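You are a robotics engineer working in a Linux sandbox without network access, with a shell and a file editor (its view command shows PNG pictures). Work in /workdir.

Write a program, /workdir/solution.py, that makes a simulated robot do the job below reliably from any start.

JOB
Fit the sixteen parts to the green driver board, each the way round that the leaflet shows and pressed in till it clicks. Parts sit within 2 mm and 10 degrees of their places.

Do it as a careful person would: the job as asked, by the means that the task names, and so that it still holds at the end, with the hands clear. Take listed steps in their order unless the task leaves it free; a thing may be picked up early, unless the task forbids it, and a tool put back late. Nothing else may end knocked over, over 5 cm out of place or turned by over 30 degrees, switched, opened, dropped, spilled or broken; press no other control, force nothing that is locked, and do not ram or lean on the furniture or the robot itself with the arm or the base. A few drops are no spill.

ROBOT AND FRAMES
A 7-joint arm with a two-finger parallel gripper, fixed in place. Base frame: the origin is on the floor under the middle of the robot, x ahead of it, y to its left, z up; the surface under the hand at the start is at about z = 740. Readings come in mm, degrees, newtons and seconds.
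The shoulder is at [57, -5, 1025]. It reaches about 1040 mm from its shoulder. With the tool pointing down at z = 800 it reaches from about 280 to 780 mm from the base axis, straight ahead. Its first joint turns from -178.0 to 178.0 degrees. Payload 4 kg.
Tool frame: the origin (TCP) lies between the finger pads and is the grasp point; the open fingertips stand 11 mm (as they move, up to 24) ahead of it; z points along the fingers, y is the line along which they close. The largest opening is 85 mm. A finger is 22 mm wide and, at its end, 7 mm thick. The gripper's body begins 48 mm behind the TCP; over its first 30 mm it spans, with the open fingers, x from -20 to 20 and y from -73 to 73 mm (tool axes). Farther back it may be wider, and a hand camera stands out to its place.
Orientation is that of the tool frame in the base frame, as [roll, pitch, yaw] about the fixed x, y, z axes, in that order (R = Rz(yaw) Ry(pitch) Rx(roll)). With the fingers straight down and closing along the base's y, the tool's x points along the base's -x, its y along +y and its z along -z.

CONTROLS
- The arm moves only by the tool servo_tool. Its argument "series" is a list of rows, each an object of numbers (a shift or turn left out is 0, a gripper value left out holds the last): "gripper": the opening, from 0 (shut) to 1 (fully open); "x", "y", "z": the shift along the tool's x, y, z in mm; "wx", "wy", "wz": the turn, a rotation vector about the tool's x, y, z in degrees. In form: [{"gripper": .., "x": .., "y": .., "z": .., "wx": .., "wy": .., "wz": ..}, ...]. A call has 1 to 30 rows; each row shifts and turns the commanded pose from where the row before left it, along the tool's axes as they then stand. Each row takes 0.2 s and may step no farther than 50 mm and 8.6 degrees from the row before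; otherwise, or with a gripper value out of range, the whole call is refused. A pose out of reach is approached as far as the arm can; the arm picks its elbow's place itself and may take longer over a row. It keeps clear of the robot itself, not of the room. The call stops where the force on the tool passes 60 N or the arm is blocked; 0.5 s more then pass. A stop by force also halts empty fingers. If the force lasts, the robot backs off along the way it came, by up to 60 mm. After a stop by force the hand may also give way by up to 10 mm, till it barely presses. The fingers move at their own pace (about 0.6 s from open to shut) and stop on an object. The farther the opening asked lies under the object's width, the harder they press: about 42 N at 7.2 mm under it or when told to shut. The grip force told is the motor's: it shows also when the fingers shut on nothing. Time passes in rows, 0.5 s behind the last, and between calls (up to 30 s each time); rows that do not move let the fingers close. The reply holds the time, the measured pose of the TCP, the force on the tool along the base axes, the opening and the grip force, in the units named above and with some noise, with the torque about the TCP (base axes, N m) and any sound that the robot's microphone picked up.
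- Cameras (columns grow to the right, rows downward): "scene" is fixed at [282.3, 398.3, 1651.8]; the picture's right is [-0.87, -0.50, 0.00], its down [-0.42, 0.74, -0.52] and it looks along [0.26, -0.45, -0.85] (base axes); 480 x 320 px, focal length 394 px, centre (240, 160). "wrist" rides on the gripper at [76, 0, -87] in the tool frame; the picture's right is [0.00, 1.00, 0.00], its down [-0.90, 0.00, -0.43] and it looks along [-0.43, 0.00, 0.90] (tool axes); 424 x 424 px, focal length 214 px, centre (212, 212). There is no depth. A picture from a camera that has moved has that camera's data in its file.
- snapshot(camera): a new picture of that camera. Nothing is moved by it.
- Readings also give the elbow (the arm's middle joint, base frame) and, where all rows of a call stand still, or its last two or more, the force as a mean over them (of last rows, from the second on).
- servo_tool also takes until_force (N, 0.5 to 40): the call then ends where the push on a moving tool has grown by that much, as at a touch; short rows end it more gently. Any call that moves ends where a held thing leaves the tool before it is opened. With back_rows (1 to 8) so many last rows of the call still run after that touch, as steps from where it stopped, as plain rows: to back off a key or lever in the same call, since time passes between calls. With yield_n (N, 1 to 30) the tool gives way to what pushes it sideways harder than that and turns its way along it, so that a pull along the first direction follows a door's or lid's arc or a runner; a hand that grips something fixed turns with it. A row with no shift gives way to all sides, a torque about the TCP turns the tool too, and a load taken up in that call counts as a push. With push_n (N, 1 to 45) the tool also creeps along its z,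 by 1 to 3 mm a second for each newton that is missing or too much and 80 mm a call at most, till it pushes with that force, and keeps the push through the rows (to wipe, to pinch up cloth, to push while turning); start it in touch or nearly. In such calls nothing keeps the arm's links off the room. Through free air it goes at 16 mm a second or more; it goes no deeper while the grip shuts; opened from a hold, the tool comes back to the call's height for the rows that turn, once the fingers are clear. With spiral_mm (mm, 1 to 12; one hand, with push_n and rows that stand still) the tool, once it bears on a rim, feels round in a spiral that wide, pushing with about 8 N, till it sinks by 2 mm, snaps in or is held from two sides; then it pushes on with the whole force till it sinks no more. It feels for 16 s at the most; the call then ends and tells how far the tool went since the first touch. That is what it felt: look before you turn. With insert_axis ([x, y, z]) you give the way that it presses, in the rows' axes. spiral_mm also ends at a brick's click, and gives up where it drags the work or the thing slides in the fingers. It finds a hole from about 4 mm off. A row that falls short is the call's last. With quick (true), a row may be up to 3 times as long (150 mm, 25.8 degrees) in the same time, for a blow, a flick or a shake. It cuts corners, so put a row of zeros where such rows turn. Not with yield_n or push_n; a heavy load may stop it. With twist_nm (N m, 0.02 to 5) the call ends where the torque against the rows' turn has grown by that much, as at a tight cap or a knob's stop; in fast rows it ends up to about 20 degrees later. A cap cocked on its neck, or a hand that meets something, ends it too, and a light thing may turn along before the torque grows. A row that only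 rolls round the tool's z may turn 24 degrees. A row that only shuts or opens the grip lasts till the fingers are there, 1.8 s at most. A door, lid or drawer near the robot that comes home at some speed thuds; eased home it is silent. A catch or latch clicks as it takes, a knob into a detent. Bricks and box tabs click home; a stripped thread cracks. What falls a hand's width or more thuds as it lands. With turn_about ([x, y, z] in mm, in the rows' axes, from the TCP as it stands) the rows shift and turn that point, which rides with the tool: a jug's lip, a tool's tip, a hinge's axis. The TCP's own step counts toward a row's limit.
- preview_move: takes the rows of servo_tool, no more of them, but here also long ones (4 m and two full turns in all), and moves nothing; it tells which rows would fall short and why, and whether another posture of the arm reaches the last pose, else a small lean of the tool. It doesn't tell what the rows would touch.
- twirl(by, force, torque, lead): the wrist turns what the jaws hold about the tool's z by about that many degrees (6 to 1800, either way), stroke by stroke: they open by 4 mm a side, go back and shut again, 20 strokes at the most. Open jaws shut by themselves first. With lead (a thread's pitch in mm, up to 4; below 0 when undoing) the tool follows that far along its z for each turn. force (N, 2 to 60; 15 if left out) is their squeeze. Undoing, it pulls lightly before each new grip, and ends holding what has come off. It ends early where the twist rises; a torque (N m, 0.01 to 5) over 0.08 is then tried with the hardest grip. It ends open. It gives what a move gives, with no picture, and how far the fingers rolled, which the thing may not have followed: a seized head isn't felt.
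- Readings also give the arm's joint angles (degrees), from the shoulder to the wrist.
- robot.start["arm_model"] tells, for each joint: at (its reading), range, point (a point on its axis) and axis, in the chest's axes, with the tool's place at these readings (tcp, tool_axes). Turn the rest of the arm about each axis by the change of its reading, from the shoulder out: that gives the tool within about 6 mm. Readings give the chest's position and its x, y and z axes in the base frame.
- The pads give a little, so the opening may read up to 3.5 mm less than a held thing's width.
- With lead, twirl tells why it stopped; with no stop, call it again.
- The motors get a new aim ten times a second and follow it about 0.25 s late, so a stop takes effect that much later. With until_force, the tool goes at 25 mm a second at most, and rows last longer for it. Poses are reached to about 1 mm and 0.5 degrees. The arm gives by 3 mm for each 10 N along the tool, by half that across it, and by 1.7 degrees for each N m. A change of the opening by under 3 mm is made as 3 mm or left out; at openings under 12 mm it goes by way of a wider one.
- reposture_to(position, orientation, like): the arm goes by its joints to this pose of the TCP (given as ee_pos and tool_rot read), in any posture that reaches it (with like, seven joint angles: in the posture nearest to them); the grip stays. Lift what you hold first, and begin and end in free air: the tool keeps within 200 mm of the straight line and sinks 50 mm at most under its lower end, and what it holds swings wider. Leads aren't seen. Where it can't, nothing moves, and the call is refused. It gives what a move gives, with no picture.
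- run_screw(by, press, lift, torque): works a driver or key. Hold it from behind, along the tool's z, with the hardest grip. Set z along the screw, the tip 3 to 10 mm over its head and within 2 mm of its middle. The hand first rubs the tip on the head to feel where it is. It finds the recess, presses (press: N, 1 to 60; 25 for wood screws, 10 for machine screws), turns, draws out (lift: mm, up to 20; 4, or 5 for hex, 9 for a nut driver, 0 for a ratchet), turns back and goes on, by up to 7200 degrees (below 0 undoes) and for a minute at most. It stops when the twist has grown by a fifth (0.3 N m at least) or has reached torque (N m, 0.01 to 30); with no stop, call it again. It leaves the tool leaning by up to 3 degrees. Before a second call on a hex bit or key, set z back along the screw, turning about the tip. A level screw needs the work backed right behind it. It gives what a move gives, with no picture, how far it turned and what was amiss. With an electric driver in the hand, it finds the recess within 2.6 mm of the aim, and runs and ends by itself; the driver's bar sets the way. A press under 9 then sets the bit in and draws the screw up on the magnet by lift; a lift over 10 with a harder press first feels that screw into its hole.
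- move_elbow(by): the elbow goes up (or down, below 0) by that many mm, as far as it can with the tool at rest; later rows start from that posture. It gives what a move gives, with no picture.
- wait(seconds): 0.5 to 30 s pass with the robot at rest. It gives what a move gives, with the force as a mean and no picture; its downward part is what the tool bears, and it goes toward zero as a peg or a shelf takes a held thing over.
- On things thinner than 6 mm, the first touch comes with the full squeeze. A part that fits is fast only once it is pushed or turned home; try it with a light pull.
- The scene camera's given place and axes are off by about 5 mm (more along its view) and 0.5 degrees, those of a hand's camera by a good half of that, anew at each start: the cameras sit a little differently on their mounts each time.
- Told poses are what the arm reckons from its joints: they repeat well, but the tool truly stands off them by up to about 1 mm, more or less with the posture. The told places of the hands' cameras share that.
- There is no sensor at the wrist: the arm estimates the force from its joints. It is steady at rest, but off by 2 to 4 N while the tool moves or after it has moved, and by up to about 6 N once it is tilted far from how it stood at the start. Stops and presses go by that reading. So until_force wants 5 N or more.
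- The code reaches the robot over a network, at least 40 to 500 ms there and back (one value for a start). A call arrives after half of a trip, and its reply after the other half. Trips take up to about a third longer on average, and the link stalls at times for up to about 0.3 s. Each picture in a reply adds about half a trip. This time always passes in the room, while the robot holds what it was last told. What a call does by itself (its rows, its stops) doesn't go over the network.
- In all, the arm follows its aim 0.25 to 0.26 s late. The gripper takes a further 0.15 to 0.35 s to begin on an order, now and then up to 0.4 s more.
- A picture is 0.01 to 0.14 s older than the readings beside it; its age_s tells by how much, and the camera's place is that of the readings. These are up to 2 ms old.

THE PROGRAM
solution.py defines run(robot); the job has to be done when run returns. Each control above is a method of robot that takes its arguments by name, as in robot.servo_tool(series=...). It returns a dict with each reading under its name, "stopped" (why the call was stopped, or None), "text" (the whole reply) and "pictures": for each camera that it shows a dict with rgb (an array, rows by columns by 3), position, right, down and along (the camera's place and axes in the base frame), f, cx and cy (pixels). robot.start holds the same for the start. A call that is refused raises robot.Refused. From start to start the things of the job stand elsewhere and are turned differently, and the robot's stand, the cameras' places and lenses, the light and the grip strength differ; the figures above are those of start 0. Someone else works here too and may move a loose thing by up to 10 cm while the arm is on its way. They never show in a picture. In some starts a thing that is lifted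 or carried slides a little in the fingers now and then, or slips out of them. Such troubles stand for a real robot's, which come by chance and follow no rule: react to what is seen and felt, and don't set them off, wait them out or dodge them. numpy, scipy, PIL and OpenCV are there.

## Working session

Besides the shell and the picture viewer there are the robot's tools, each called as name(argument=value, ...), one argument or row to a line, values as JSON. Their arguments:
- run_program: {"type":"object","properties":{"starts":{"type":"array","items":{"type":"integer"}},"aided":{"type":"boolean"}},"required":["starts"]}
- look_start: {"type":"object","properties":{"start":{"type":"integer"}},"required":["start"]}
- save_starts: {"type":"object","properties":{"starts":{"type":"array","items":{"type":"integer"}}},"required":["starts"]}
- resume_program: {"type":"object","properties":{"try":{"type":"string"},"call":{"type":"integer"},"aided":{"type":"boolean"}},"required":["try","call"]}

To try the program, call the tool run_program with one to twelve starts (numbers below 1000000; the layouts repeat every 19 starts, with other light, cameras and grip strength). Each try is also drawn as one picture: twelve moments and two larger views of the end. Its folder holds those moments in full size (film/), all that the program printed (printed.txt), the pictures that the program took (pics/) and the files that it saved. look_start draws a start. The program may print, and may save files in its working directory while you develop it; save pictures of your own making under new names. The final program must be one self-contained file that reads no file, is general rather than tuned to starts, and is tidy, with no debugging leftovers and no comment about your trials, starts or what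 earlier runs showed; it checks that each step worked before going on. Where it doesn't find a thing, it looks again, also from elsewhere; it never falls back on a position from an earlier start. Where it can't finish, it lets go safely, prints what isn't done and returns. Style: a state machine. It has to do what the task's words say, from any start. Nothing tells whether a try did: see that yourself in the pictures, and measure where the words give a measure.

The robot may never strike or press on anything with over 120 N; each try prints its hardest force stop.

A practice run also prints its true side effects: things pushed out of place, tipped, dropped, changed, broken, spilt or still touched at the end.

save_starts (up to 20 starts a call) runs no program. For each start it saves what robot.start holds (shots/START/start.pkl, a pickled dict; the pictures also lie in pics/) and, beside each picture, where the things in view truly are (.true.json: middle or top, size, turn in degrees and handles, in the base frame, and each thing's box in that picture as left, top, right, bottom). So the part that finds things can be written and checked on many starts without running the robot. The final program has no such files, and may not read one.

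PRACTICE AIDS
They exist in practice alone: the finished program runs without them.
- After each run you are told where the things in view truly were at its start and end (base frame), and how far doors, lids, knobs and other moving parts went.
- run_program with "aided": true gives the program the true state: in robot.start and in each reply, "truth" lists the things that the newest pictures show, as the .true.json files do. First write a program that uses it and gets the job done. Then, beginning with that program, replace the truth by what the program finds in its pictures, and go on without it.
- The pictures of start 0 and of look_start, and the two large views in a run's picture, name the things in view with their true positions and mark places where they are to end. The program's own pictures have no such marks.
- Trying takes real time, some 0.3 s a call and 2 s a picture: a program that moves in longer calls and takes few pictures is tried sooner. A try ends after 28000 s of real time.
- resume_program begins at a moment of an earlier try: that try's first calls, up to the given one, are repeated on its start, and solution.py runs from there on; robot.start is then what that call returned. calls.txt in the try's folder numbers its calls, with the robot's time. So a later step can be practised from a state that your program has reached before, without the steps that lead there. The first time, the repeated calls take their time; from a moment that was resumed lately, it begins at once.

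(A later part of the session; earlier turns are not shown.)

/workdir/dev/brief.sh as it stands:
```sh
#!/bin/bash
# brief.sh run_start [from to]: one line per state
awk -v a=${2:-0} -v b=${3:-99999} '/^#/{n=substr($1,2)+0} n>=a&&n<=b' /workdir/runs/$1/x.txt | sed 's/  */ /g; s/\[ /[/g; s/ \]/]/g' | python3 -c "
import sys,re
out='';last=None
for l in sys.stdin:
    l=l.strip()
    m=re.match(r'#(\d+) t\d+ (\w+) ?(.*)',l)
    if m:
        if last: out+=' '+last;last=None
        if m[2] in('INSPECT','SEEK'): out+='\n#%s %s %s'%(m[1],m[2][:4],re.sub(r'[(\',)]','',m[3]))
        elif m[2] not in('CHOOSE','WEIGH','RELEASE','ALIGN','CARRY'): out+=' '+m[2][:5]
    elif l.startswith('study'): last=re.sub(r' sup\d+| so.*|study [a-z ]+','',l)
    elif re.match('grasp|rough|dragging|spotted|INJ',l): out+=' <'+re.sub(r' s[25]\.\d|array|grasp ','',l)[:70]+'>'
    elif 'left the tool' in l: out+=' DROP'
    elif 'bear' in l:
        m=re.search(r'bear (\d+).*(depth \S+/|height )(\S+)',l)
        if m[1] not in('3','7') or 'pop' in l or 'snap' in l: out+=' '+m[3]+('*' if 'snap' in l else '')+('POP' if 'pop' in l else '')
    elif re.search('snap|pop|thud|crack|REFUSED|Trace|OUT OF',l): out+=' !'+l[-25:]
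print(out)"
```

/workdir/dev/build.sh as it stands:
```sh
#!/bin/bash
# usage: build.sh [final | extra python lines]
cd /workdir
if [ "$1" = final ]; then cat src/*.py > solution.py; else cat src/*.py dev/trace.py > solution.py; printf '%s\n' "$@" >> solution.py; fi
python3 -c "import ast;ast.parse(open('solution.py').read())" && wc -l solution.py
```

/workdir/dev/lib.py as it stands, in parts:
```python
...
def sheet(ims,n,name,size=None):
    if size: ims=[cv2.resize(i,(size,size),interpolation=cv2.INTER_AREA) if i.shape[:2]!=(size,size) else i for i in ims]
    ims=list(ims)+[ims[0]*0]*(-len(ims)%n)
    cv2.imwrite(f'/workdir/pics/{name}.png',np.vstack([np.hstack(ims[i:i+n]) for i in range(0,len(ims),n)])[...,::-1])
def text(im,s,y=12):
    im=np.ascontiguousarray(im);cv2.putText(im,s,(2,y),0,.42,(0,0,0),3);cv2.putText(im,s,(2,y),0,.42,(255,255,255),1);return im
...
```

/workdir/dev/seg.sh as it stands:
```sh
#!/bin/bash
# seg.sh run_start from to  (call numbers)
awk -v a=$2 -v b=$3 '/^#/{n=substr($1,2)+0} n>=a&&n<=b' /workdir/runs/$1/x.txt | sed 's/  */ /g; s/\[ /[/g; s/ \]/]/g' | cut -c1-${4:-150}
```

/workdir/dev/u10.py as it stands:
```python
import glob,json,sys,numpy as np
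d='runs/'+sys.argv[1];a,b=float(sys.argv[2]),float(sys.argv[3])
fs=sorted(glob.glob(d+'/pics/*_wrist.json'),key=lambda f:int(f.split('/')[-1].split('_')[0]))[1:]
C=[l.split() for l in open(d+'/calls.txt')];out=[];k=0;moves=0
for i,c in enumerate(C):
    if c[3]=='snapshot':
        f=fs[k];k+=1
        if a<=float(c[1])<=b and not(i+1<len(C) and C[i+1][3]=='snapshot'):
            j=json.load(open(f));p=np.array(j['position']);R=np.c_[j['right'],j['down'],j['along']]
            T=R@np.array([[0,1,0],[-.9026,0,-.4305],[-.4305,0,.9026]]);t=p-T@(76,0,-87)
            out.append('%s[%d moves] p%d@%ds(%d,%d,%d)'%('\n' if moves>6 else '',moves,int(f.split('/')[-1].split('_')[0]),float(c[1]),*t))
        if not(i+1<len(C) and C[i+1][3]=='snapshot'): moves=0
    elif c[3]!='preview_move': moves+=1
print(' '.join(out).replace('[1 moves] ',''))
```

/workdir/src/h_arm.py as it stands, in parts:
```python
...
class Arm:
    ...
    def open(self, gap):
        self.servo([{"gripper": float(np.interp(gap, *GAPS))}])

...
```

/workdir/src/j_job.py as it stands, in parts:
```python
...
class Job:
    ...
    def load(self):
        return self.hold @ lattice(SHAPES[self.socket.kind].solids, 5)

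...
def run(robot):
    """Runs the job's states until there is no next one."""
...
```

```bash
cd /workdir; for r in 036_start44 036_start73 033_start44 032_start41 031_start6; do echo == $r; dev/brief.sh $r | grep -E "INSP chip|SEEK chip" | cut -c1-230; done; sed -n 1,118p src/i_grasp.py
```

```text
== 036_start44
#194 INSP chip 1 6 [663.7 399.3 744.9] tilt179 mis0.33 lead0.01 PICK <40.9 w35.6 tilt+6>
#217 INSP chip 1 <spotted [('chip', [755, 397, 745])]> 2 [639.7 377.7 754.6] tilt91 sup-302 mis0.20 lead0.00
#223 INSP chip 1 6 [753.7 394.8 745.1] tilt179 mis0.18 lead0.01 PICK <44.8 w35.6 tilt+21> STAGE
#263 INSP chip 1 3 [380.2 383.5 745.5] tilt179 mis0.23 lead0.12 PICK <30.2 w16.4 tilt-29>
#275 INSP chip 1 6 [379.6 383.6 745.1] tilt179 mis0.22 lead0.02 PICK <30.4 w16.4 tilt-29>
#299 INSP chip 1 6 [379.9 383.4 744.9] tilt179 mis0.20 lead0.02 PICK <30.0 w16.4 tilt-29> <rough 7.5 w36.0 tilt+0> PUT_A
#342 INSP chip 1 6 [379.8 371.3 745.4] tilt179 mis0.18 lead0.03 PICK <30.0 w16.4 tilt-37>
#376 INSP chip 1 6 [380. 371.4 745.4] tilt179 mis0.22 lead0.04 PICK <33.2 w16.4 tilt-30> STAGE
#423 INSP chip 1 4 [384.7 366. 758.1] tilt90 mis0.24 lead0.11 PICK <18.2 w16.4 tilt-30> STAGE
#457 INSP chip 1 3 [379.8 432. 745.4] tilt0 mis0.23 lead0.20 PICK <4.3 w16.4 tilt+0> <INJECTED DROP> LOST
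#484 SEEK chip 1 <spotted [('chip', [460, 235, 742])]>
#494 INSP chip 1 3 [459.7 233.7 745.4] tilt0 mis0.28 lead0.21 PICK <4.3 w35.6 tilt-7> INSER -5.5 -3.6 0.1* VERIF
== 036_start73
#178 INSP chip 1 3 [707.9 269. 760.] tilt0 mis0.24 lead0.17 PICK <3.9 w35.6 tilt+0> <INJECTED DROP> LOST
#204 SEEK chip 1 <spotted [('chip', [816, -91, 749])]>
#227 INSP chip 1 2 [803.2 -80.2 752.4] tilt96 sup-87 mis0.29 lead0.00
#234 SEEK chip 1
#243 SEEK chip 1 <spotted [('driver', [788, -5, 760])]>
#295 SEEK chip 1
#345 SEEK chip 1
#396 SEEK chip 1 <spotted [('chip', [553, -286, 770])]>
#448 INSP chip 1 <spotted [('chip', [884, -569, 745])]> 3 [553.1 -276.3 760.3] tilt99 sup-14 mis0.37 lead0.00
#460 INSP chip 1 2 [885.4 -592.8 754.5] tilt43 sup-362 mis0.21 lead0.15
#467 SEEK chip 1
#477 SEEK chip 1
#1735 INSP chip 1 6 [528.8 -11.4 769.3] tilt177 mis0.26 lead0.01 PICK <41.3 w16.4 tilt-2> DROP PUT_A LOST
#1768 SEEK chip 1 <spotted [('chip', [535, -10, 767])]>
#1795 INSP chip 1 6 [534.4 -10. 769.5] tilt176 mis0.19 lead0.01 PICK <41.5 w35.6 tilt-3> STAGE
#1836 INSP chip 1 6 [540.2 -195.9 754.] tilt179 mis0.24 lead0.00 PICK <29.8 w16.4 tilt-30> STAGE
#1879 INSP chip 1 4 [539.8 -198.5 767.2] tilt90 mis0.29 lead0.20 PICK <16.2 w16.4 tilt+45> STAGE
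#1920 INSP chip 1 3 [539.8 -196.1 754.2] tilt0 mis0.27 lead0.17 PICK <3.5 w35.6 tilt+0> INSER 1.4 3.9 5.4 5.5 5.6 VERIF 3 [525.1 -39.3 772.2] tilt2 mis0.23 lead0.27 PRESS 1.4 -0.9* VERIF REVIE LEAVE REPOR
== 033_start44
#97 INSP chip 1 6 [663.5 399.2 745.] tilt179 mis0.24 lead0.04 PICK <39.8 w16.4 tilt-22> STAGE
#141 INSP chip 1 6 [411.6 339.7 745.1] tilt175 mis0.28 lead0.01 PICK <30.1 w16.4 tilt+52> STAGE
#186 INSP chip 1 3 [413.9 336.4 758.3] tilt90 mis0.25 lead0.13 PICK <16.2 w16.4 tilt-45> STAGE
#216 INSP chip 1 3 [399.9 351.9 745.5] tilt1 mis0.20 lead0.23 PICK <3.5 w35.6 tilt-1> INSER -0.1 2.3 4.5* VERIF
== 032_start41
#105 INSP chip 1 6 [850.7 310.9 744.6] tilt179 mis0.14 lead0.02 PICK <34.2 w35.6 tilt+52> STAGE
#146 INSP chip 1 6 [535.2 -148.9 757.3] tilt89 mis0.33 lead0.01 PICK <10.6 w35.6 tilt-29> STAGE
#187 INSP chip 1 3 [535.8 -146.8 754.1] tilt0 mis0.31 lead0.22 PICK <3.5 w35.6 tilt+0> INSER 0.8 3.3 4.7 4.7 4.8 VERIF PRESS 1.3 -1.1* VERIF
== 031_start6
#178 INSP chip 1 6 [664. 399.4 745.2] tilt179 mis0.27 lead0.00 PICK <30.9 w16.4 tilt-29> STAGE
#224 INSP chip 1 6 [414.8 338.3 758.3] tilt90 mis0.35 lead0.05 PICK <16.2 w16.4 tilt+45> STAGE
#265 INSP chip 1 3 [416.8 335.7 745.8] tilt0 mis0.21 lead0.31 PICK <3.5 w35.6 tilt+0> DROP INSER -3.3 -3.0 -2.8 -2.6 LOST
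#303 SEEK chip 1
#326 SEEK chip 1 <spotted [('chip', [526, 89, 775])]>
#386 INSP chip 1 3 [526.1 89.8 773.6] tilt8 mis0.27 lead0.19 PICK <3.7 w35.6 tilt-8> INSER 0.6 3.0 5.7* VERIF


# --------------------------------------------------------------------------- choosing grasps

ENTRY = 4.0
REGRASP = 6.0
WIDE, NARROW = 5.0, 2.5

# The closing axis, the box between the two faces that the pads can bear on, and a cost.
FUSE_GRIPS = [(0, Solid("", 9.4, 2, (6.1, 19)), 0), (1, Solid("", 9.4, 2.2, (8, 19)), 1)]
GRIPS = {
    "controller": [(1, Solid("", 18.6, 9, (6, 10.1)), 0), (0, Solid("", (-23.8, 21.7), 4, (8.4, 12.5)), 3)],
    "chip": [(1, Solid("", 16.7, 8.2, (0, 6.8)), 0), (0, Solid("", 17.8, 6.9, (6, 10.2)), 1.5)],
    "capacitor": [(1, Solid("", 0.5, 7.8, (6, 29.6)), 0)],
    "power module": [(1, Solid("", 18.6, 10.15, (6, 10.3)), 0), (0, Solid("", 21.15, 10, (8.5, 10.3)), 3)],
    "driver": [(0, Solid("", 7.55, 9.9, (6, 10.2)), 0), (1, Solid("", 7.5, 10.05, (6, 10.2)), 0.6)],
    "plug": [(0, Solid("", 7.8, (-7.35, 5.3), (6.1, 19.7)), 0), (1, Solid("", 7.8, (-7.35, 5.3), (6.1, 19.7)), 0.2),
             (2, Solid("", 6.8, 3.8, (0, 20)), 0.5)],
    "relay": [(1, Solid("", 14.2, 6.25, (6.2, 31.7)), 0), (0, Solid("", 14.2, 6.25, (6.2, 31.7)), 0.5),
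              (2, Solid("", 11, 4, (0, 31.7)), 2)],
    "yellow fuse": FUSE_GRIPS,
    "red fuse": FUSE_GRIPS,
}
MODULE_TOPS = {"controller": (0, 0, 11.2), "chip": (0, 0, 10.3), "power module": (0, 0, 17), "driver": (0, 2.5, 20.6)}
# Parts that are too flat to be turned by way of their sides are set down leaning, and topple.
# These are the directions in the part that point down before and after that, and a cost.
TOPPLING = {"controller": [(turn(lean * Y) @ -Z, -Z, abs(lean) / 8 - 6) for lean in (-82, -74, 74, 82)],
            **dict.fromkeys(FUSES, [(unit(down + 0.45 * side), side, 4) for down in (X, -X, Z, -Z) for side in (Y, -Y)])}


@functools.cache
def stands(kind):
    """The poses in which a part can be set down on the plane z = 0, each with a cost and the number of the one in which it stays."""
    shape, middle, found = SHAPES[kind], weight_middle(kind), []

    def touching(down):
        axes = swing(down, -Z)
        return Pose(axes, [*-(axes @ middle)[:2], -(shape.tips @ axes[2]).min()])

    if kind == "capacitor":
        downs = [(turn(roll * Z) @ X, 20) for roll in range(0, 360, 15)] + [(Z, 20)]
    else:
        downs = []
        for down in shape.hull.equations[:, :3]:
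            heights = (shape.tips - middle) @ down
            feet = ((shape.tips - middle) @ swing(down, -Z).T)[heights > heights.max() - 0.25, :2]
            margin = -spatial.ConvexHull(feet, qhull_options="QJ").equations[:, 2].max()
            downs.append((down, math.degrees(math.atan2(margin, heights.max()))))
    for down, steadiness in sorted(downs, key=lambda d: -d[1]):
        if steadiness > 3 and all(angle_between(down, -pose.R[2]) > 12 for pose, _, _ in found):
            found.append((touching(down), 2 * max(12 / steadiness - 1, 0), len(found)))
    return found + [(touching(down), cost, min(found, key=lambda stand: stand[0].R[2] @ last)[2])
                    for down, last, cost in TOPPLING.get(kind, ())]


class Grasps:
    """Many ways to hold one kind of part: tool axes and origins in the part's frame, widths and costs."""

    def __init__(self, kind):
        groups = []
        for (axis, faces, cost), roll in itertools.product(GRIPS[kind], range(0, 180, 15) if kind == "capacitor" else [0]):
            size, centre, rolled = faces.hi - faces.lo, (faces.hi + faces.lo) / 2, turn(roll * Z)
            spots = mesh([0.0] if i == axis else np.linspace(-s / 2, s / 2, 2 + int(s / 1.5)) for i, s in enumerate(size))
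            pitch = 0.8 if np.delete(size, axis).min() < 7 and kind != "capacitor" else 2.2
            across, back = map(np.ravel, np.meshgrid(np.arange(-15, 16, 1.5 if kind in FUSES else 3), np.arange(-8, 14, pitch)))
            for angle, side in itertools.product(np.arange(0, 360, 7.5), (0, 180)):
                axes = np.roll(np.eye(3), 1 - axis, 1) @ turn(angle * Y) @ turn(side * Z)
                inset = np.minimum(11 - np.abs(spots @ axes[:, 0] + across[:, None]), back[:, None] - spots @ axes[:, 2])
                bearing = np.clip(inset - 0.5, 1e-6, 1)
                bearing /= bearing.sum(1, keepdims=True)
                contact, depth = bearing @ spots, inset.max(1)
                spread = np.sqrt(np.maximum(bearing @ (spots ** 2).sum(1) - (contact ** 2).sum(1), 0))
                costs = cost + 3 / (spread + 1) + 12 / (spread + 1) ** 2 + 4 / np.clip(depth, 1, 8)
                costs += 0.12 * np.linalg.norm(np.delete(contact + centre, axis, 1)[:, :-1], axis=1)
                costs += 0.04 * np.linalg.norm(contact + centre - weight_middle(kind), axis=1)
                origins = centre - np.outer(across, axes[:, 0]) - np.outer(pad_tip(size[axis]) - back, axes[:, 2])
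                good = (depth > 2.2) & (costs < costs.min() + 4)
                groups.append((np.tile(rolled @ axes, (good.sum(), 1, 1)), origins[good] @ rolled.T,
                               np.full(good.sum(), size[axis].round(1)), costs[good], np.full(good.sum(), len(groups))))
        self.axes, self.origins, self.widths, self.costs, self.families = (np.concatenate(column) for column in zip(*groups))
        self.on_level = np.array([self.handling(pose, None, WIDE) for pose, _, _ in stands(kind)], "f4")

    def handling(self, pose, obstacles, slack, chosen=slice(None), **options):
        return handling(pose.R @ self.axes[chosen], pose @ self.origins[chosen], self.widths[chosen], obstacles, slack, **options)


grasps_of = functools.cache(Grasps)


def handling(axes, origins, widths, obstacles, slack, thorough=True, lift=40):
    """The costs of tool poses at which the fingers open or shut; inf where the hand has no room or cannot reach.

    widths is one opening, or one for each pose. Without obstacles the ground is the plane z = 0, anywhere within reach.
    """
    tilt, slope = np.degrees(np.arccos(np.clip(-axes[:, 2, 2], -1, 1))), np.degrees(np.arcsin(np.minimum(np.abs(axes[:, 2, 1]), 1)))
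    costs = np.where((tilt < 63) & (slope < 46), (tilt / 36) ** 2 + (slope / 24) ** 2, np.inf)
    if obstacles:
        live = np.isfinite(costs)
        costs[live] += 0.5 * np.maximum(*(awkwardness(axes[live], origins[live] + height * Z) for height in (0, lift)))
    passes = (True, False) if obstacles and thorough else (True,)
    for width, sparse in itertools.product(np.unique(widths), passes):
        live = np.nonzero(np.isfinite(costs) & (widths == width))[0]
        fingers, rest = hand_points(width, slack, sparse)
        if obstacles:
            gap, room, elbow_room = (obstacles.room(relief, points, axes[live], origins[live]) for relief, points in (
                (obstacles.fine, fingers), (obstacles.coarse, rest), (obstacles.coarse, hand_points(width, slack, True)[0])))
        else:
            gap, room = ((axes[live, 2] @ points.T).min(1) + origins[live, 2] for points in (fingers, rest))
            elbow_room = gap
        costs[live[(gap < -0.8) | (room < 5)]] = np.inf
        if sparse == passes[-1]:
            costs[live] += 0.35 * np.maximum(2.2 - gap, 0) ** 2 + (np.maximum(16 - room, 0) / 8) ** 2
            costs[live] += 0.25 * np.clip(-elbow_room, 0, 3)
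    return costs


def entry_pose(socket, twin):
    """The pose on the board down to which the fingers need room to bring a part."""
```

```bash
cd /workdir; dev/seg.sh 036_start44 263 380 | grep -v "study" | cut -c1-170 | head -50; grep -n "def free_spots" -A24 src/i_grasp.py
```

```text
#263 t422 INSPECT ('chip', 1)
#272 t435 PICK 
 grasp 30.2 w16.4 s5.0 tilt-29
 #275 seen [-0.1 0.2 -0.1] sup-58 mis0.16
#275 t441 INSPECT ('chip', 1)
#296 t486 PICK 
 grasp 30.4 w16.4 s5.0 tilt-29
 #299 seen [0.4 -0.2 0.] sup-187 mis0.17
#299 t496 INSPECT ('chip', 1)
#322 t535 PICK 
 grasp 30.0 w16.4 s5.0 tilt-29
 rough 7.5 w36.0 tilt+0
 #325 seen [-0.2 0.4 -0.1] sup747 mis0.11
 #328 servo [376.8 385.5 762.4] F [-0.4 1.3 1.4] gap 40.8 stopped in row 10: TOUCH 
 at grip: planned gap 0.4 now 0.4 sunk -0.4/-0.5
 grip ask34.5 gap36.0 f2.0
 grip ask31.3 gap36.0 f11.5
 grip ask0.0 gap36.0 f23.8
#334 t555 PUT_ASIDE 
 #339 servo [376.7 373.3 763.1] F [-0.3 -0.6 -1.3] gap 36.0 stopped in row 13: TOUCH 
#342 t568 INSPECT ('chip', 1)
 cannot [399.3 408.6 825.5] -42 [9.6 59.5 -63.8 128.6 -49. -55.3 -139.9] -> [441.8 414. 805.6] +0 row 8, 9, 10, 11, 12, 13, 14, 15, 16, 17, 18, 19, 20
 cannot [399.3 408.6 825.5] -42 [9.6 59.5 -63.8 128.6 -49. -55.3 -139.9] -> [441.8 414. 805.6] +0 row 11, 12, 13, 14, 15, 16, 17, 18, 19, 20, 21 (row 
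 cannot [399.3 408.6 825.5] -42 [9.6 59.5 -63.8 128.6 -49. -55.3 -139.9] -> [441.8 414. 805.6] +0 row 11, 12, 13, 14, 15, 16, 17, 18, 19, 20, 21 (row 
 cannot [399.3 408.6 825.5] -42 [9.6 59.5 -63.8 128.6 -49. -55.3 -139.9] -> [441.8 414. 805.6] +0 row 11, 12, 13, 14, 15, 16, 17, 18, 19, 20, 21 (row 
 #369 repos [439.9 411.9 894.2] F [-0.8 -0.9 0.3] gap 85.2 
#373 t617 PICK 
 grasp 30.0 w16.4 s5.0 tilt-37
 #376 seen [0.1 0. -0.1] sup-22 mis0.15
#376 t625 INSPECT ('chip', 1)
208:def free_spots(kind, ground, obstacles, near, doubtful):
209-    """Level, roomy places in easy reach, the best first: away from doubtful places and, for the black chip, off the dark mat."""
210-    heights = obstacles.exact.under(FIELD).astype("f4")
211-    disc = cv2.getStructuringElement(cv2.MORPH_ELLIPSE, (17, 17))
212-    around = cv2.dilate(heights, cv2.getStructuringElement(cv2.MORPH_ELLIPSE, (45, 45))) - heights
213-    level = (cv2.dilate(heights, disc) - cv2.erode(heights, disc) < 1) & (heights < FOAM + 1) & ~grow(~ground.open, 18)
214-    costs = np.abs(np.linalg.norm(FIELD - SHOULDER[:2], axis=2) - 490) / 50 + np.linalg.norm(FIELD - near[:2], axis=2) / 250
215-    costs += np.minimum(around, 35) / 20 + (heights < TRAY - 1) * (6 if kind == "chip" else 1)
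216-    costs += 2 * sum(np.linalg.norm(FIELD - place[:2], axis=2) < 50 for place in doubtful)
217-    costs, spots = np.where(level, costs, np.inf), []
218-    while len(spots) < 8 and np.isfinite(costs.min()):
219-        cell = np.unravel_index(costs.argmin(), costs.shape)
220-        spots.append(np.array([*FIELD[cell], heights[cell]]))
221-        costs[np.linalg.norm(FIELD - FIELD[cell], axis=2) < 60] = np.inf
222-    return spots
223-
224-
225-def setting_down(tool, points, spots, width, obstacles):
226-    """A tool pose, turned only about the vertical, that sets a held part with these points down on one of the spots."""
227-    lowest = (np.vstack([points, hand_points(width, WIDE, True)[0]]) @ tool.R[2]).min()
228-    axes = np.array([turn(yaw * Z) @ tool.R for _ in spots for yaw in range(0, 360, 15)])
229-    origins = np.repeat(spots, 24, 0) - (axes @ points.mean(0)) * (1, 1, 0) - lowest * Z
230-    costs = handling(axes, origins + Z, width, obstacles, WIDE) + np.repeat(np.linspace(0, 1, len(spots)), 24)
231-    best = (costs - np.einsum("nij,ij->n", axes, tool.R) / 4).argmin()
232-    return Pose(axes[best], origins[best])
```

```bash
cd /workdir; cat > dev/w9.py <<'E'
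# compact timeline of an untraced run: grips/sets (cluster of places) and insert attempts
import glob,json,sys,numpy as np
d='runs/'+sys.argv[1];B=np.array(eval(sys.argv[2]),float);a=np.radians(B[2]);R=np.array([[np.cos(a),np.sin(a)],[-np.sin(a),np.cos(a)]])
S={'ctl':(-81,44),'chip':(-25,44),'cap':(85,46),'pow':(33,44),'fy':(95,14),'fr':(67,14),'r1':(81,-18),'r2':(81,-54)}
for i,x in enumerate((-89,-49,-9,31)): S['d%d'%i]=(x,-10);S['p%d'%i]=(x,-54)
fs=sorted(glob.glob(d+'/pics/*_wrist.json'),key=lambda f:int(f.split('/')[-1].split('_')[0]))[1:]
C=[l.split() for l in open(d+'/calls.txt')];out=[];k=0;moves=0;last=None;looks=0
for i,c in enumerate(C):
    if c[3]=='snapshot':
        f=fs[k];k+=1
        if not(i+1<len(C) and C[i+1][3]=='snapshot'):
            j=json.load(open(f));p=np.array(j['position']);M=np.c_[j['right'],j['down'],j['along']]
            T=M@np.array([[0,1,0],[-.9026,0,-.4305],[-.4305,0,.9026]]);t=p-T@(76,0,-87);n=int(f.split('/')[-1].split('_')[0])
            if moves>6 and last is not None:
                q=R@(last[:2]-B[:2]);s=min(S,key=lambda s:np.linalg.norm(q-S[s]))
                out.append('%dL '%looks+('\n'*0+'<%s>'%s if np.linalg.norm(q-S[s])<28 else '(%d,%d)'%tuple(last[:2]))+'p%d'%n);looks=0
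            moves=0;last=t+T[:,2]*20;looks+=1
    elif c[3]!='preview_move': moves+=1
print(' '.join(out))
E
python3 dev/w9.py 039_start123 "(620,142,-14)"; echo; python3 dev/w9.py 039_start121 "(590,88,24)"; echo;  python3 dev/w9.py 039_start117 "(642,37,178)"; echo;  python3 dev/w9.py 039_start119 "(494,-11,-159)"
```

```text
21L (727,306)p88 3L <ctl>p109 5L (793,415)p137 3L <chip>p163 1L <chip>p175 8L (522,-57)p210 9L (546,-78)p254 4L <cap>p278 2L <cap>p296 3L <cap>p314 5L <cap>p342 34L (545,-26)p476 12L (543,-27)p525 22L (599,-85)p616 3L (546,-31)p633 4L <cap>p654 5L (779,-38)p676 3L <pow>p693 8L (789,314)p724 3L <d0>p747 3L <ctl>p766 5L (614,441)p789 3L <d1>p809 1L <d1>p819 5L (799,546)p839 9L (385,364)p882 9L (381,373)p921 3L <d2>p943 8L (516,461)p977 3L <d3>p1007 3L <fy>p1023 5L (637,294)p1047 3L <p0>p1066 9L (543,0)p1105 3L <p0>p1133 5L (481,347)p1162 3L <p1>p1180 5L (617,402)p1201 3L <p2>p1230 5L (558,507)p1254 6L (387,366)p1285 2L (383,370)p1298 4L (379,371)p1317 3L <p3>p1338 8L (754,-175)p1372 13L (534,-114)p1425 3L <fy>p1444 5L (581,-11)p1464 13L (542,-28)p1533 8L (537,-10)p1565 3L <fr>p1587 5L (791,62)p1608 3L <r1>p1629 8L (574,-214)p1664 9L (543,-41)p1704 3L <r2>p1721

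23L (663,280)p105 3L <ctl>p130 1L <ctl>p141 5L (661,440)p164 3L <chip>p190 3L (556,219)p208 5L (729,-276)p235 6L (540,-159)p269 12L (534,-156)p327 4L <cap>p354 5L (742,-78)p379 3L <pow>p401 5L (785,205)p423 3L <d0>p442 1L <d0>p452 5L (482,360)p476 6L (393,363)p508 3L <d1>p529 1L <d1>p538 5L (619,409)p563 3L <d2>p582 5L (726,414)p602 6L (392,357)p632 3L <d3>p654 5L (569,329)p676 3L <p0>p698 3L (453,384)p717 2L (472,300)p728 3L <p1>p751 5L (522,379)p772 3L <p2>p794 5L (787,338)p817 6L (415,337)p849 3L <p3>p870 6L (661,-278)p901 9L (541,-164)p943 6L (540,-163)p986 12L (538,-160)p1040 3L <fy>p1060 2L <fy>p1080 5L (518,-125)p1102 3L <fr>p1121 5L (760,0)p1144 3L <r1>p1162 8L (647,-226)p1194 3L <r2>p1214 5L <cap>p1240

21L (768,171)p112 3L <ctl>p141 3L (774,22)p163 8L (851,311)p203 8L (543,-90)p244 3L <chip>p268 8L (626,-87)p306 4L <cap>p334 5L (776,-154)p357 3L <pow>p380 4L (759,140)p404 1L (693,166)p413 3L <d0>p437 1L <d0>p446 8L (573,332)p481 3L <d1>p505 1L <d1>p515 5L (488,324)p538 3L <d2>p560 5L (636,415)p590 3L <d3>p611 5L (532,159)p631 3L <p0>p653 2L <p0>p668 2L <p0>p685 5L (519,282)p706 3L <p1>p727 5L (612,355)p755 3L <p2>p776 5L (575,411)p800 6L (417,336)p833 7L (417,338)p871 3L <p3>p893 5L (821,-194)p919 8L (541,-122)p960 3L <fy>p979 5L (685,-274)p1002 3L <fr>p1022 5L (722,-100)p1045 3L <r1>p1069 5L (751,-329)p1098 39L (538,-128)p1255 12L (545,-120)p1308 3L <r2>p1329

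24L (667,207)p121 3L <ctl>p141 5L (766,305)p175 3L <chip>p195 6L (779,-215)p224 3L <cap>p249 5L (765,-90)p274 3L <pow>p297 8L (526,199)p334 3L <d0>p354 8L (650,165)p390 3L <d1>p413 8L (566,331)p447 3L <d2>p467 1L <d2>p477 7L (636,401)p513 7L (413,336)p554 3L <d3>p569 5L (474,191)p593 3L <p0>p615 5L (587,178)p639 3L <p1>p663 5L (589,210)p686 14L (572,164)p754 3L <p2>p773 5L (530,294)p795 3L <p3>p817 8L (726,-330)p859 8L (603,-95)p900 4L (544,-160)p922 13L (544,-162)p985 13L (541,-163)p1049 12L (538,-164)p1105 4L <fy>p1133 5L (616,-226)p1156 3L <fr>p1179 5L (693,-83)p1201 3L <r1>p1223 5L (651,-303)p1247 3L <r2>p1269
```

```bash
cd /workdir; python3 - <<'E'
import subprocess,re
o=subprocess.run('python3 dev/u10.py 039_start119 0 9999',shell=True,capture_output=True,text=True).stdout
i=o.index(' p859@');print(o[i-200:o.index(' p1133@')+30])
o=subprocess.run('python3 dev/u10.py 039_start123 0 9999',shell=True,capture_output=True,text=True).stdout
i=o.index(' p254@');print(o[i-100:o.index(' p654@')+30])
E
```

```text
23) p821@1277s(638,-338,806) p824@1283s(781,-304,814) p829@1287s(749,-386,817) p834@1295s(718,-245,805) [2 moves] p838@1309s(660,-343,805) p841@1317s(782,-293,811) p844@1324s(726,-323,789) 
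[12 moves] p859@1346s(540,-169,790) [6 moves] p868@1358s(589,-62,862) p872@1362s(444,-7,831) p875@1366s(495,-86,822) p879@1369s(440,-98,821) [2 moves] p883@1382s(596,-146,823) p886@1386s(645,-140,805) [2 moves] p890@1399s(591,-91,822) 
[7 moves] p900@1422s(582,-187,821) [2 moves] p906@1434s(611,-189,805) [2 moves] p910@1445s(615,-178,805) p913@1452s(530,-160,789) 
[7 moves] p922@1464s(529,-159,804) p926@1467s(527,-166,790) [6 moves] p935@1481s(498,-89,834) p940@1485s(439,-15,824) p944@1489s(454,-122,827) p948@1492s(441,-98,822) p952@1497s(576,-204,825) p956@1502s(606,-245,804) p961@1508s(572,-230,815) p964@1511s(570,-143,828) p968@1517s(612,-187,805) [2 moves] p972@1528s(604,-203,805) p976@1538s(530,-162,787) 
[7 moves] p985@1549s(530,-163,803) p989@1552s(528,-167,790) [6 moves] p998@1566s(508,-74,832) p1002@1570s(438,6,823) p1006@1574s(450,-121,826) p1010@1577s(426,-98,817) p1013@1582s(565,-216,825) p1017@1586s(619,-234,805) p1022@1591s(594,-157,821) [2 moves] p1026@1605s(603,-206,804) p1029@1610s(547,-201,824) [2 moves] p1034@1622s(608,-196,805) [2 moves] p1038@1634s(541,-163,787) 
[9 moves] p1049@1649s(538,-164,788) [6 moves] p1057@1661s(598,-35,825) [2 moves] p1062@1673s(557,34,838) [2 moves] p1066@1685s(507,-73,832) [2 moves] p1070@1698s(463,40,825) [2 moves] p1074@1711s(618,-156,809) [2 moves] p1078@1723s(588,-166,823) p1081@1727s(540,-244,821) p1085@1734s(561,-233,805) p1089@1739s(498,-223,805) p1093@1746s(567,-138,827) p1096@1752s(529,-168,789) 
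[7 moves] p1105@1764s(530,-168,805) [2 moves] p1110@1775s(401,-36,816) p1113@1779s(403,-35,792) p1115@1781s(403,-35,791) 
[17 moves] p1133@1814s(402,-35,813) p113
33@298s(562,-108,825) p237@301s(589,-8,820) p240@306s(615,-92,804) p244@312s(546,-88,797) 
[7 moves] p254@321s(546,-88,809) p258@327s(693,165,832) p260@329s(693,164,806) p262@330s(693,163,806) 
[13 moves] p278@355s(692,163,810) p280@356s(693,167,804) 
[13 moves] p296@381s(692,167,809) p298@383s(694,158,805) p300@385s(693,168,805) 
[12 moves] p314@409s(692,168,809) p316@410s(693,164,805) p319@412s(692,163,804) p322@413s(693,164,805) p324@414s(692,163,804) 
[15 moves] p342@446s(545,-37,794) [6 moves] p350@458s(572,145,843) p355@461s(587,252,833) p358@463s(672,199,824) p361@467s(644,222,851) p364@471s(588,13,825) p367@474s(644,5,805) p370@479s(588,-38,826) [2 moves] p375@490s(620,-30,804) p378@495s(568,1,826) [2 moves] p382@507s(615,-23,805) p385@512s(547,-35,796) p389@516s(579,148,870) p392@518s(626,251,833) [2 moves] p396@528s(624,221,864) [2 moves] p400@538s(710,187,825) p403@542s(514,34,805) p407@548s(568,55,823) p410@551s(591,-36,823) [2 moves] p414@562s(615,-23,805) p417@567s(532,-96,805) [2 moves] p422@577s(581,-91,818) p425@585s(538,-40,798) p428@588s(558,161,869) p431@590s(623,252,834) p434@594s(612,228,855) p437@598s(729,167,825) p441@602s(535,64,805) p444@605s(592,-40,822) p448@609s(574,48,822) p452@615s(604,11,804) p456@619s(529,45,805) [2 moves] p460@628s(590,33,818) [2 moves] p464@639s(545,-26,793) 
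[9 moves] p476@650s(544,-25,789) [6 moves] p485@661s(526,95,825) p488@663s(549,195,824) p491@666s(654,67,824) p494@667s(687,58,824) p497@672s(601,-52,830) p500@676s(631,-82,805) p504@682s(589,-81,820) p507@688s(610,-49,805) p510@694s(585,37,819) p513@701s(613,-20,805) p516@708s(543,-39,797) 
[7 moves] p525@717s(542,-39,809) p528@721s(707,185,832) [2 moves] p532@726s(543,-38,793) [6 moves] p540@737s(593,48,834) p543@739s(669,115,824) p547@742s(627,64,825) p550@749s(688,71,839) p554@752s(590,8,827) p558@756s(647,-8,805) [2 moves] p562@767s(607,12,805) [2 moves] p566@779s(563,-56,825) p569@786s(557,64,826) p573@793s(573,40,805) p576@800s(544,-38,795) p580@803s(572,148,870) p584@806s(607,253,834) p588@808s(683,190,825) p592@811s(638,212,837) p595@815s(589,9,828) p599@819s(645,-4,805) p602@824s(612,3,805) p605@828s(586,-84,818) 
[7 moves] p616@850s(567,0,827) [2 moves] p620@861s(614,-28,805) [2 moves] p624@872s(548,-43,798) 
[7 moves] p633@881s(546,-44,811) p636@885s(703,185,838) p638@887s(702,183,812) p640@889s(703,185,812) 
[13 moves] p654@917s(703,183,826) p657@9
```

```bash
cd /workdir; cat > dev/w10.py <<'E'
import sys;exec(open('dev/lib.py').read())
ims=[]
for a in sys.argv[1:]:
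    if ':' in a: d='runs/'+a[:-1];continue
    im=cv2.imread(f'{d}/pics/{int(a):03d}_wrist.png')[190:330,142:282,::-1]
    ims.append(text(cv2.resize((255*(im/255.)**.7).astype('u1'),(280,280),interpolation=cv2.INTER_CUBIC),a))
sheet(ims,5,'u2')
E
python3 dev/w10.py 039_start119: 844 859 913 922 926 976 985 989 1038 1049 1096 1105 1115 039_start123: 254 262 280 300 324 342 385 425 464 476 516 525 528 576 624 633 640
```

```text
(no output)
```

View /workdir/pics/u2.png

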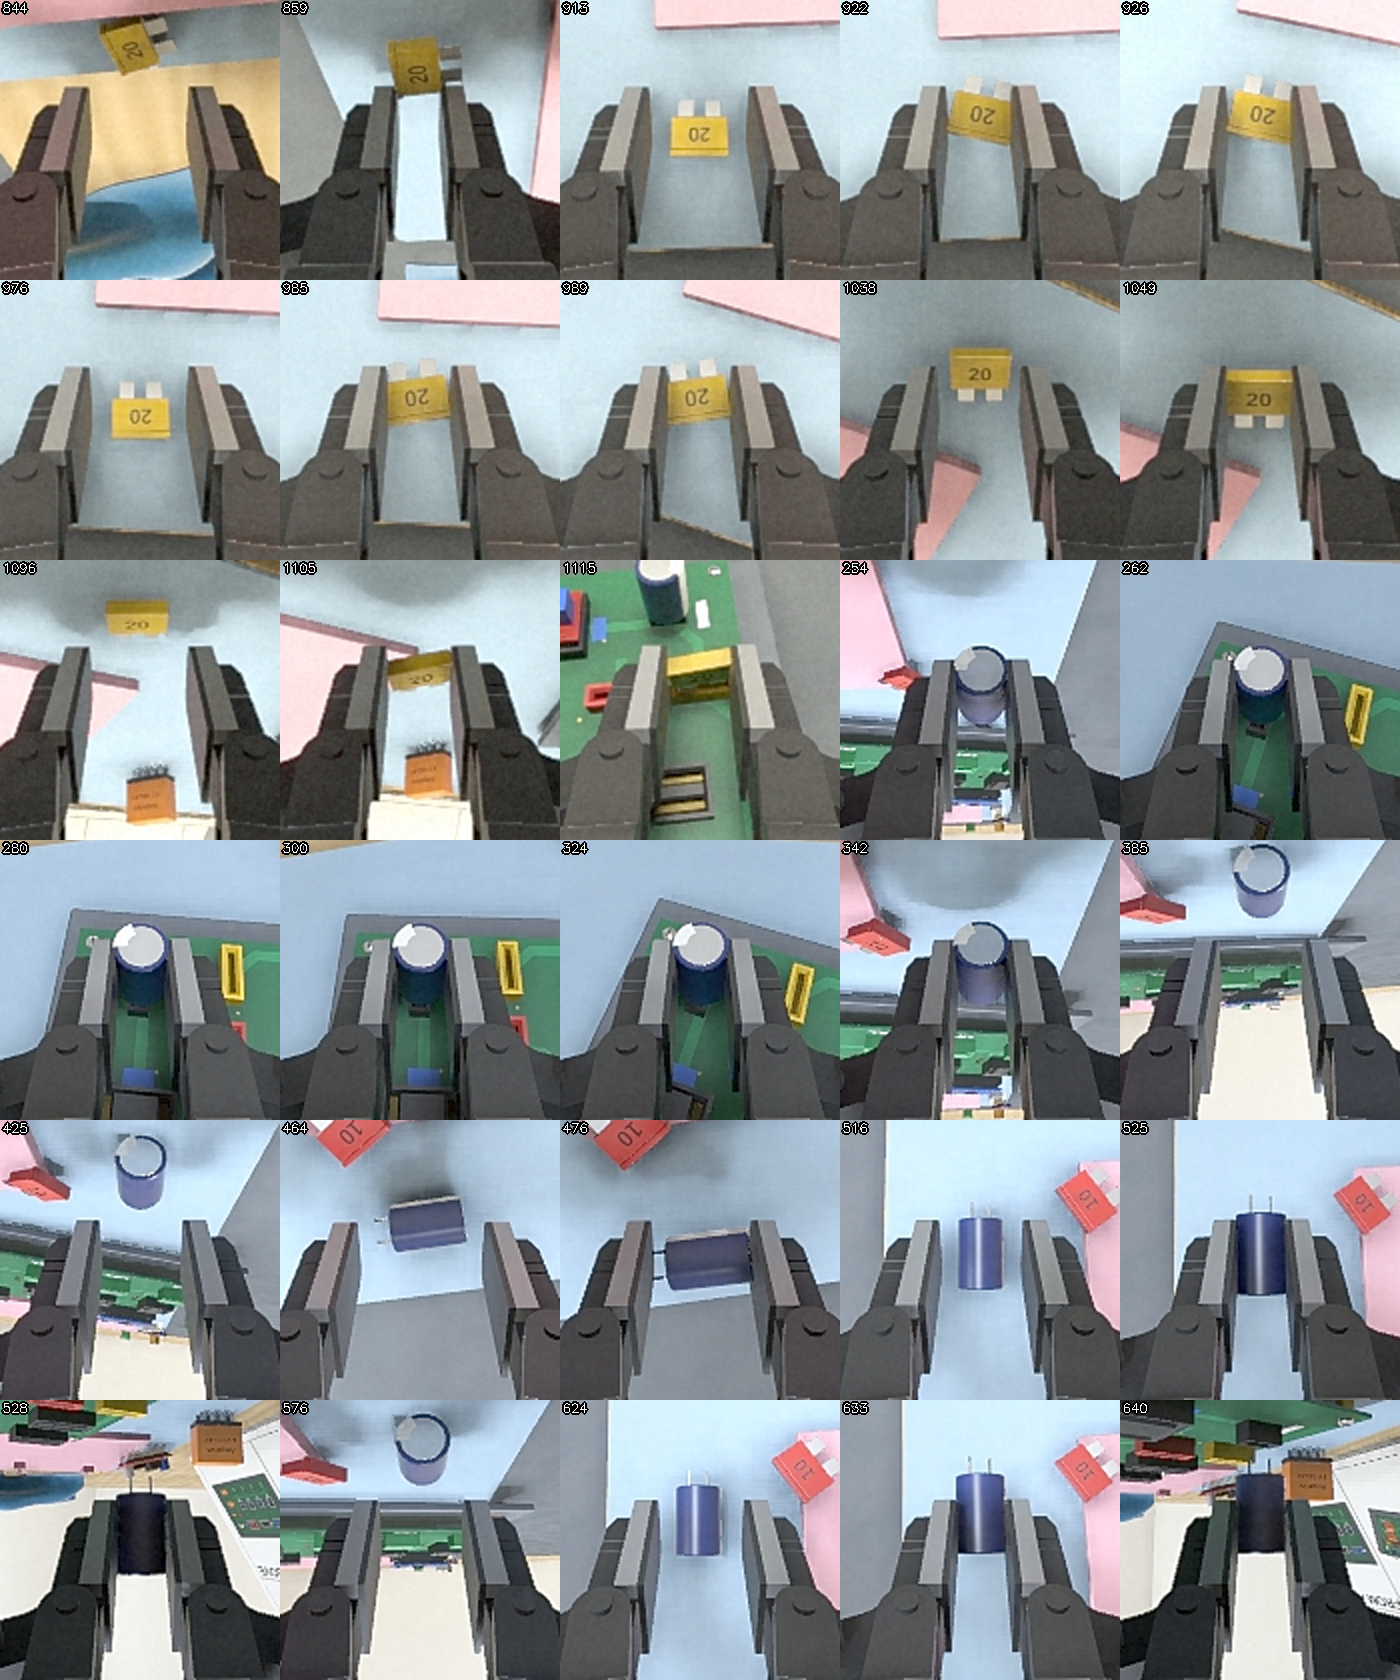

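```bash
cd /workdir; dev/build.sh final; awk 'length>135' solution.py | wc -l; python3 dev/unused.py; mkdir -p bak/040; cp -r src solution.py bak/040/; free -m; df -h /workdir | tail -1
```

```text
2504 solution.py
0
unused def run
no docstring: ['__init__', '__init__', '__init__', 'dullness', 'with_bodies', '__init__', '__init__', '__init__', '__init__', '__init__', '__init__']
               total        used        free      shared  buff/cache   available
Mem:            3984         458        2507          13        1314        3525
Swap:              0           0           0
/dev/vda        252G   12G   70G  15% /
```

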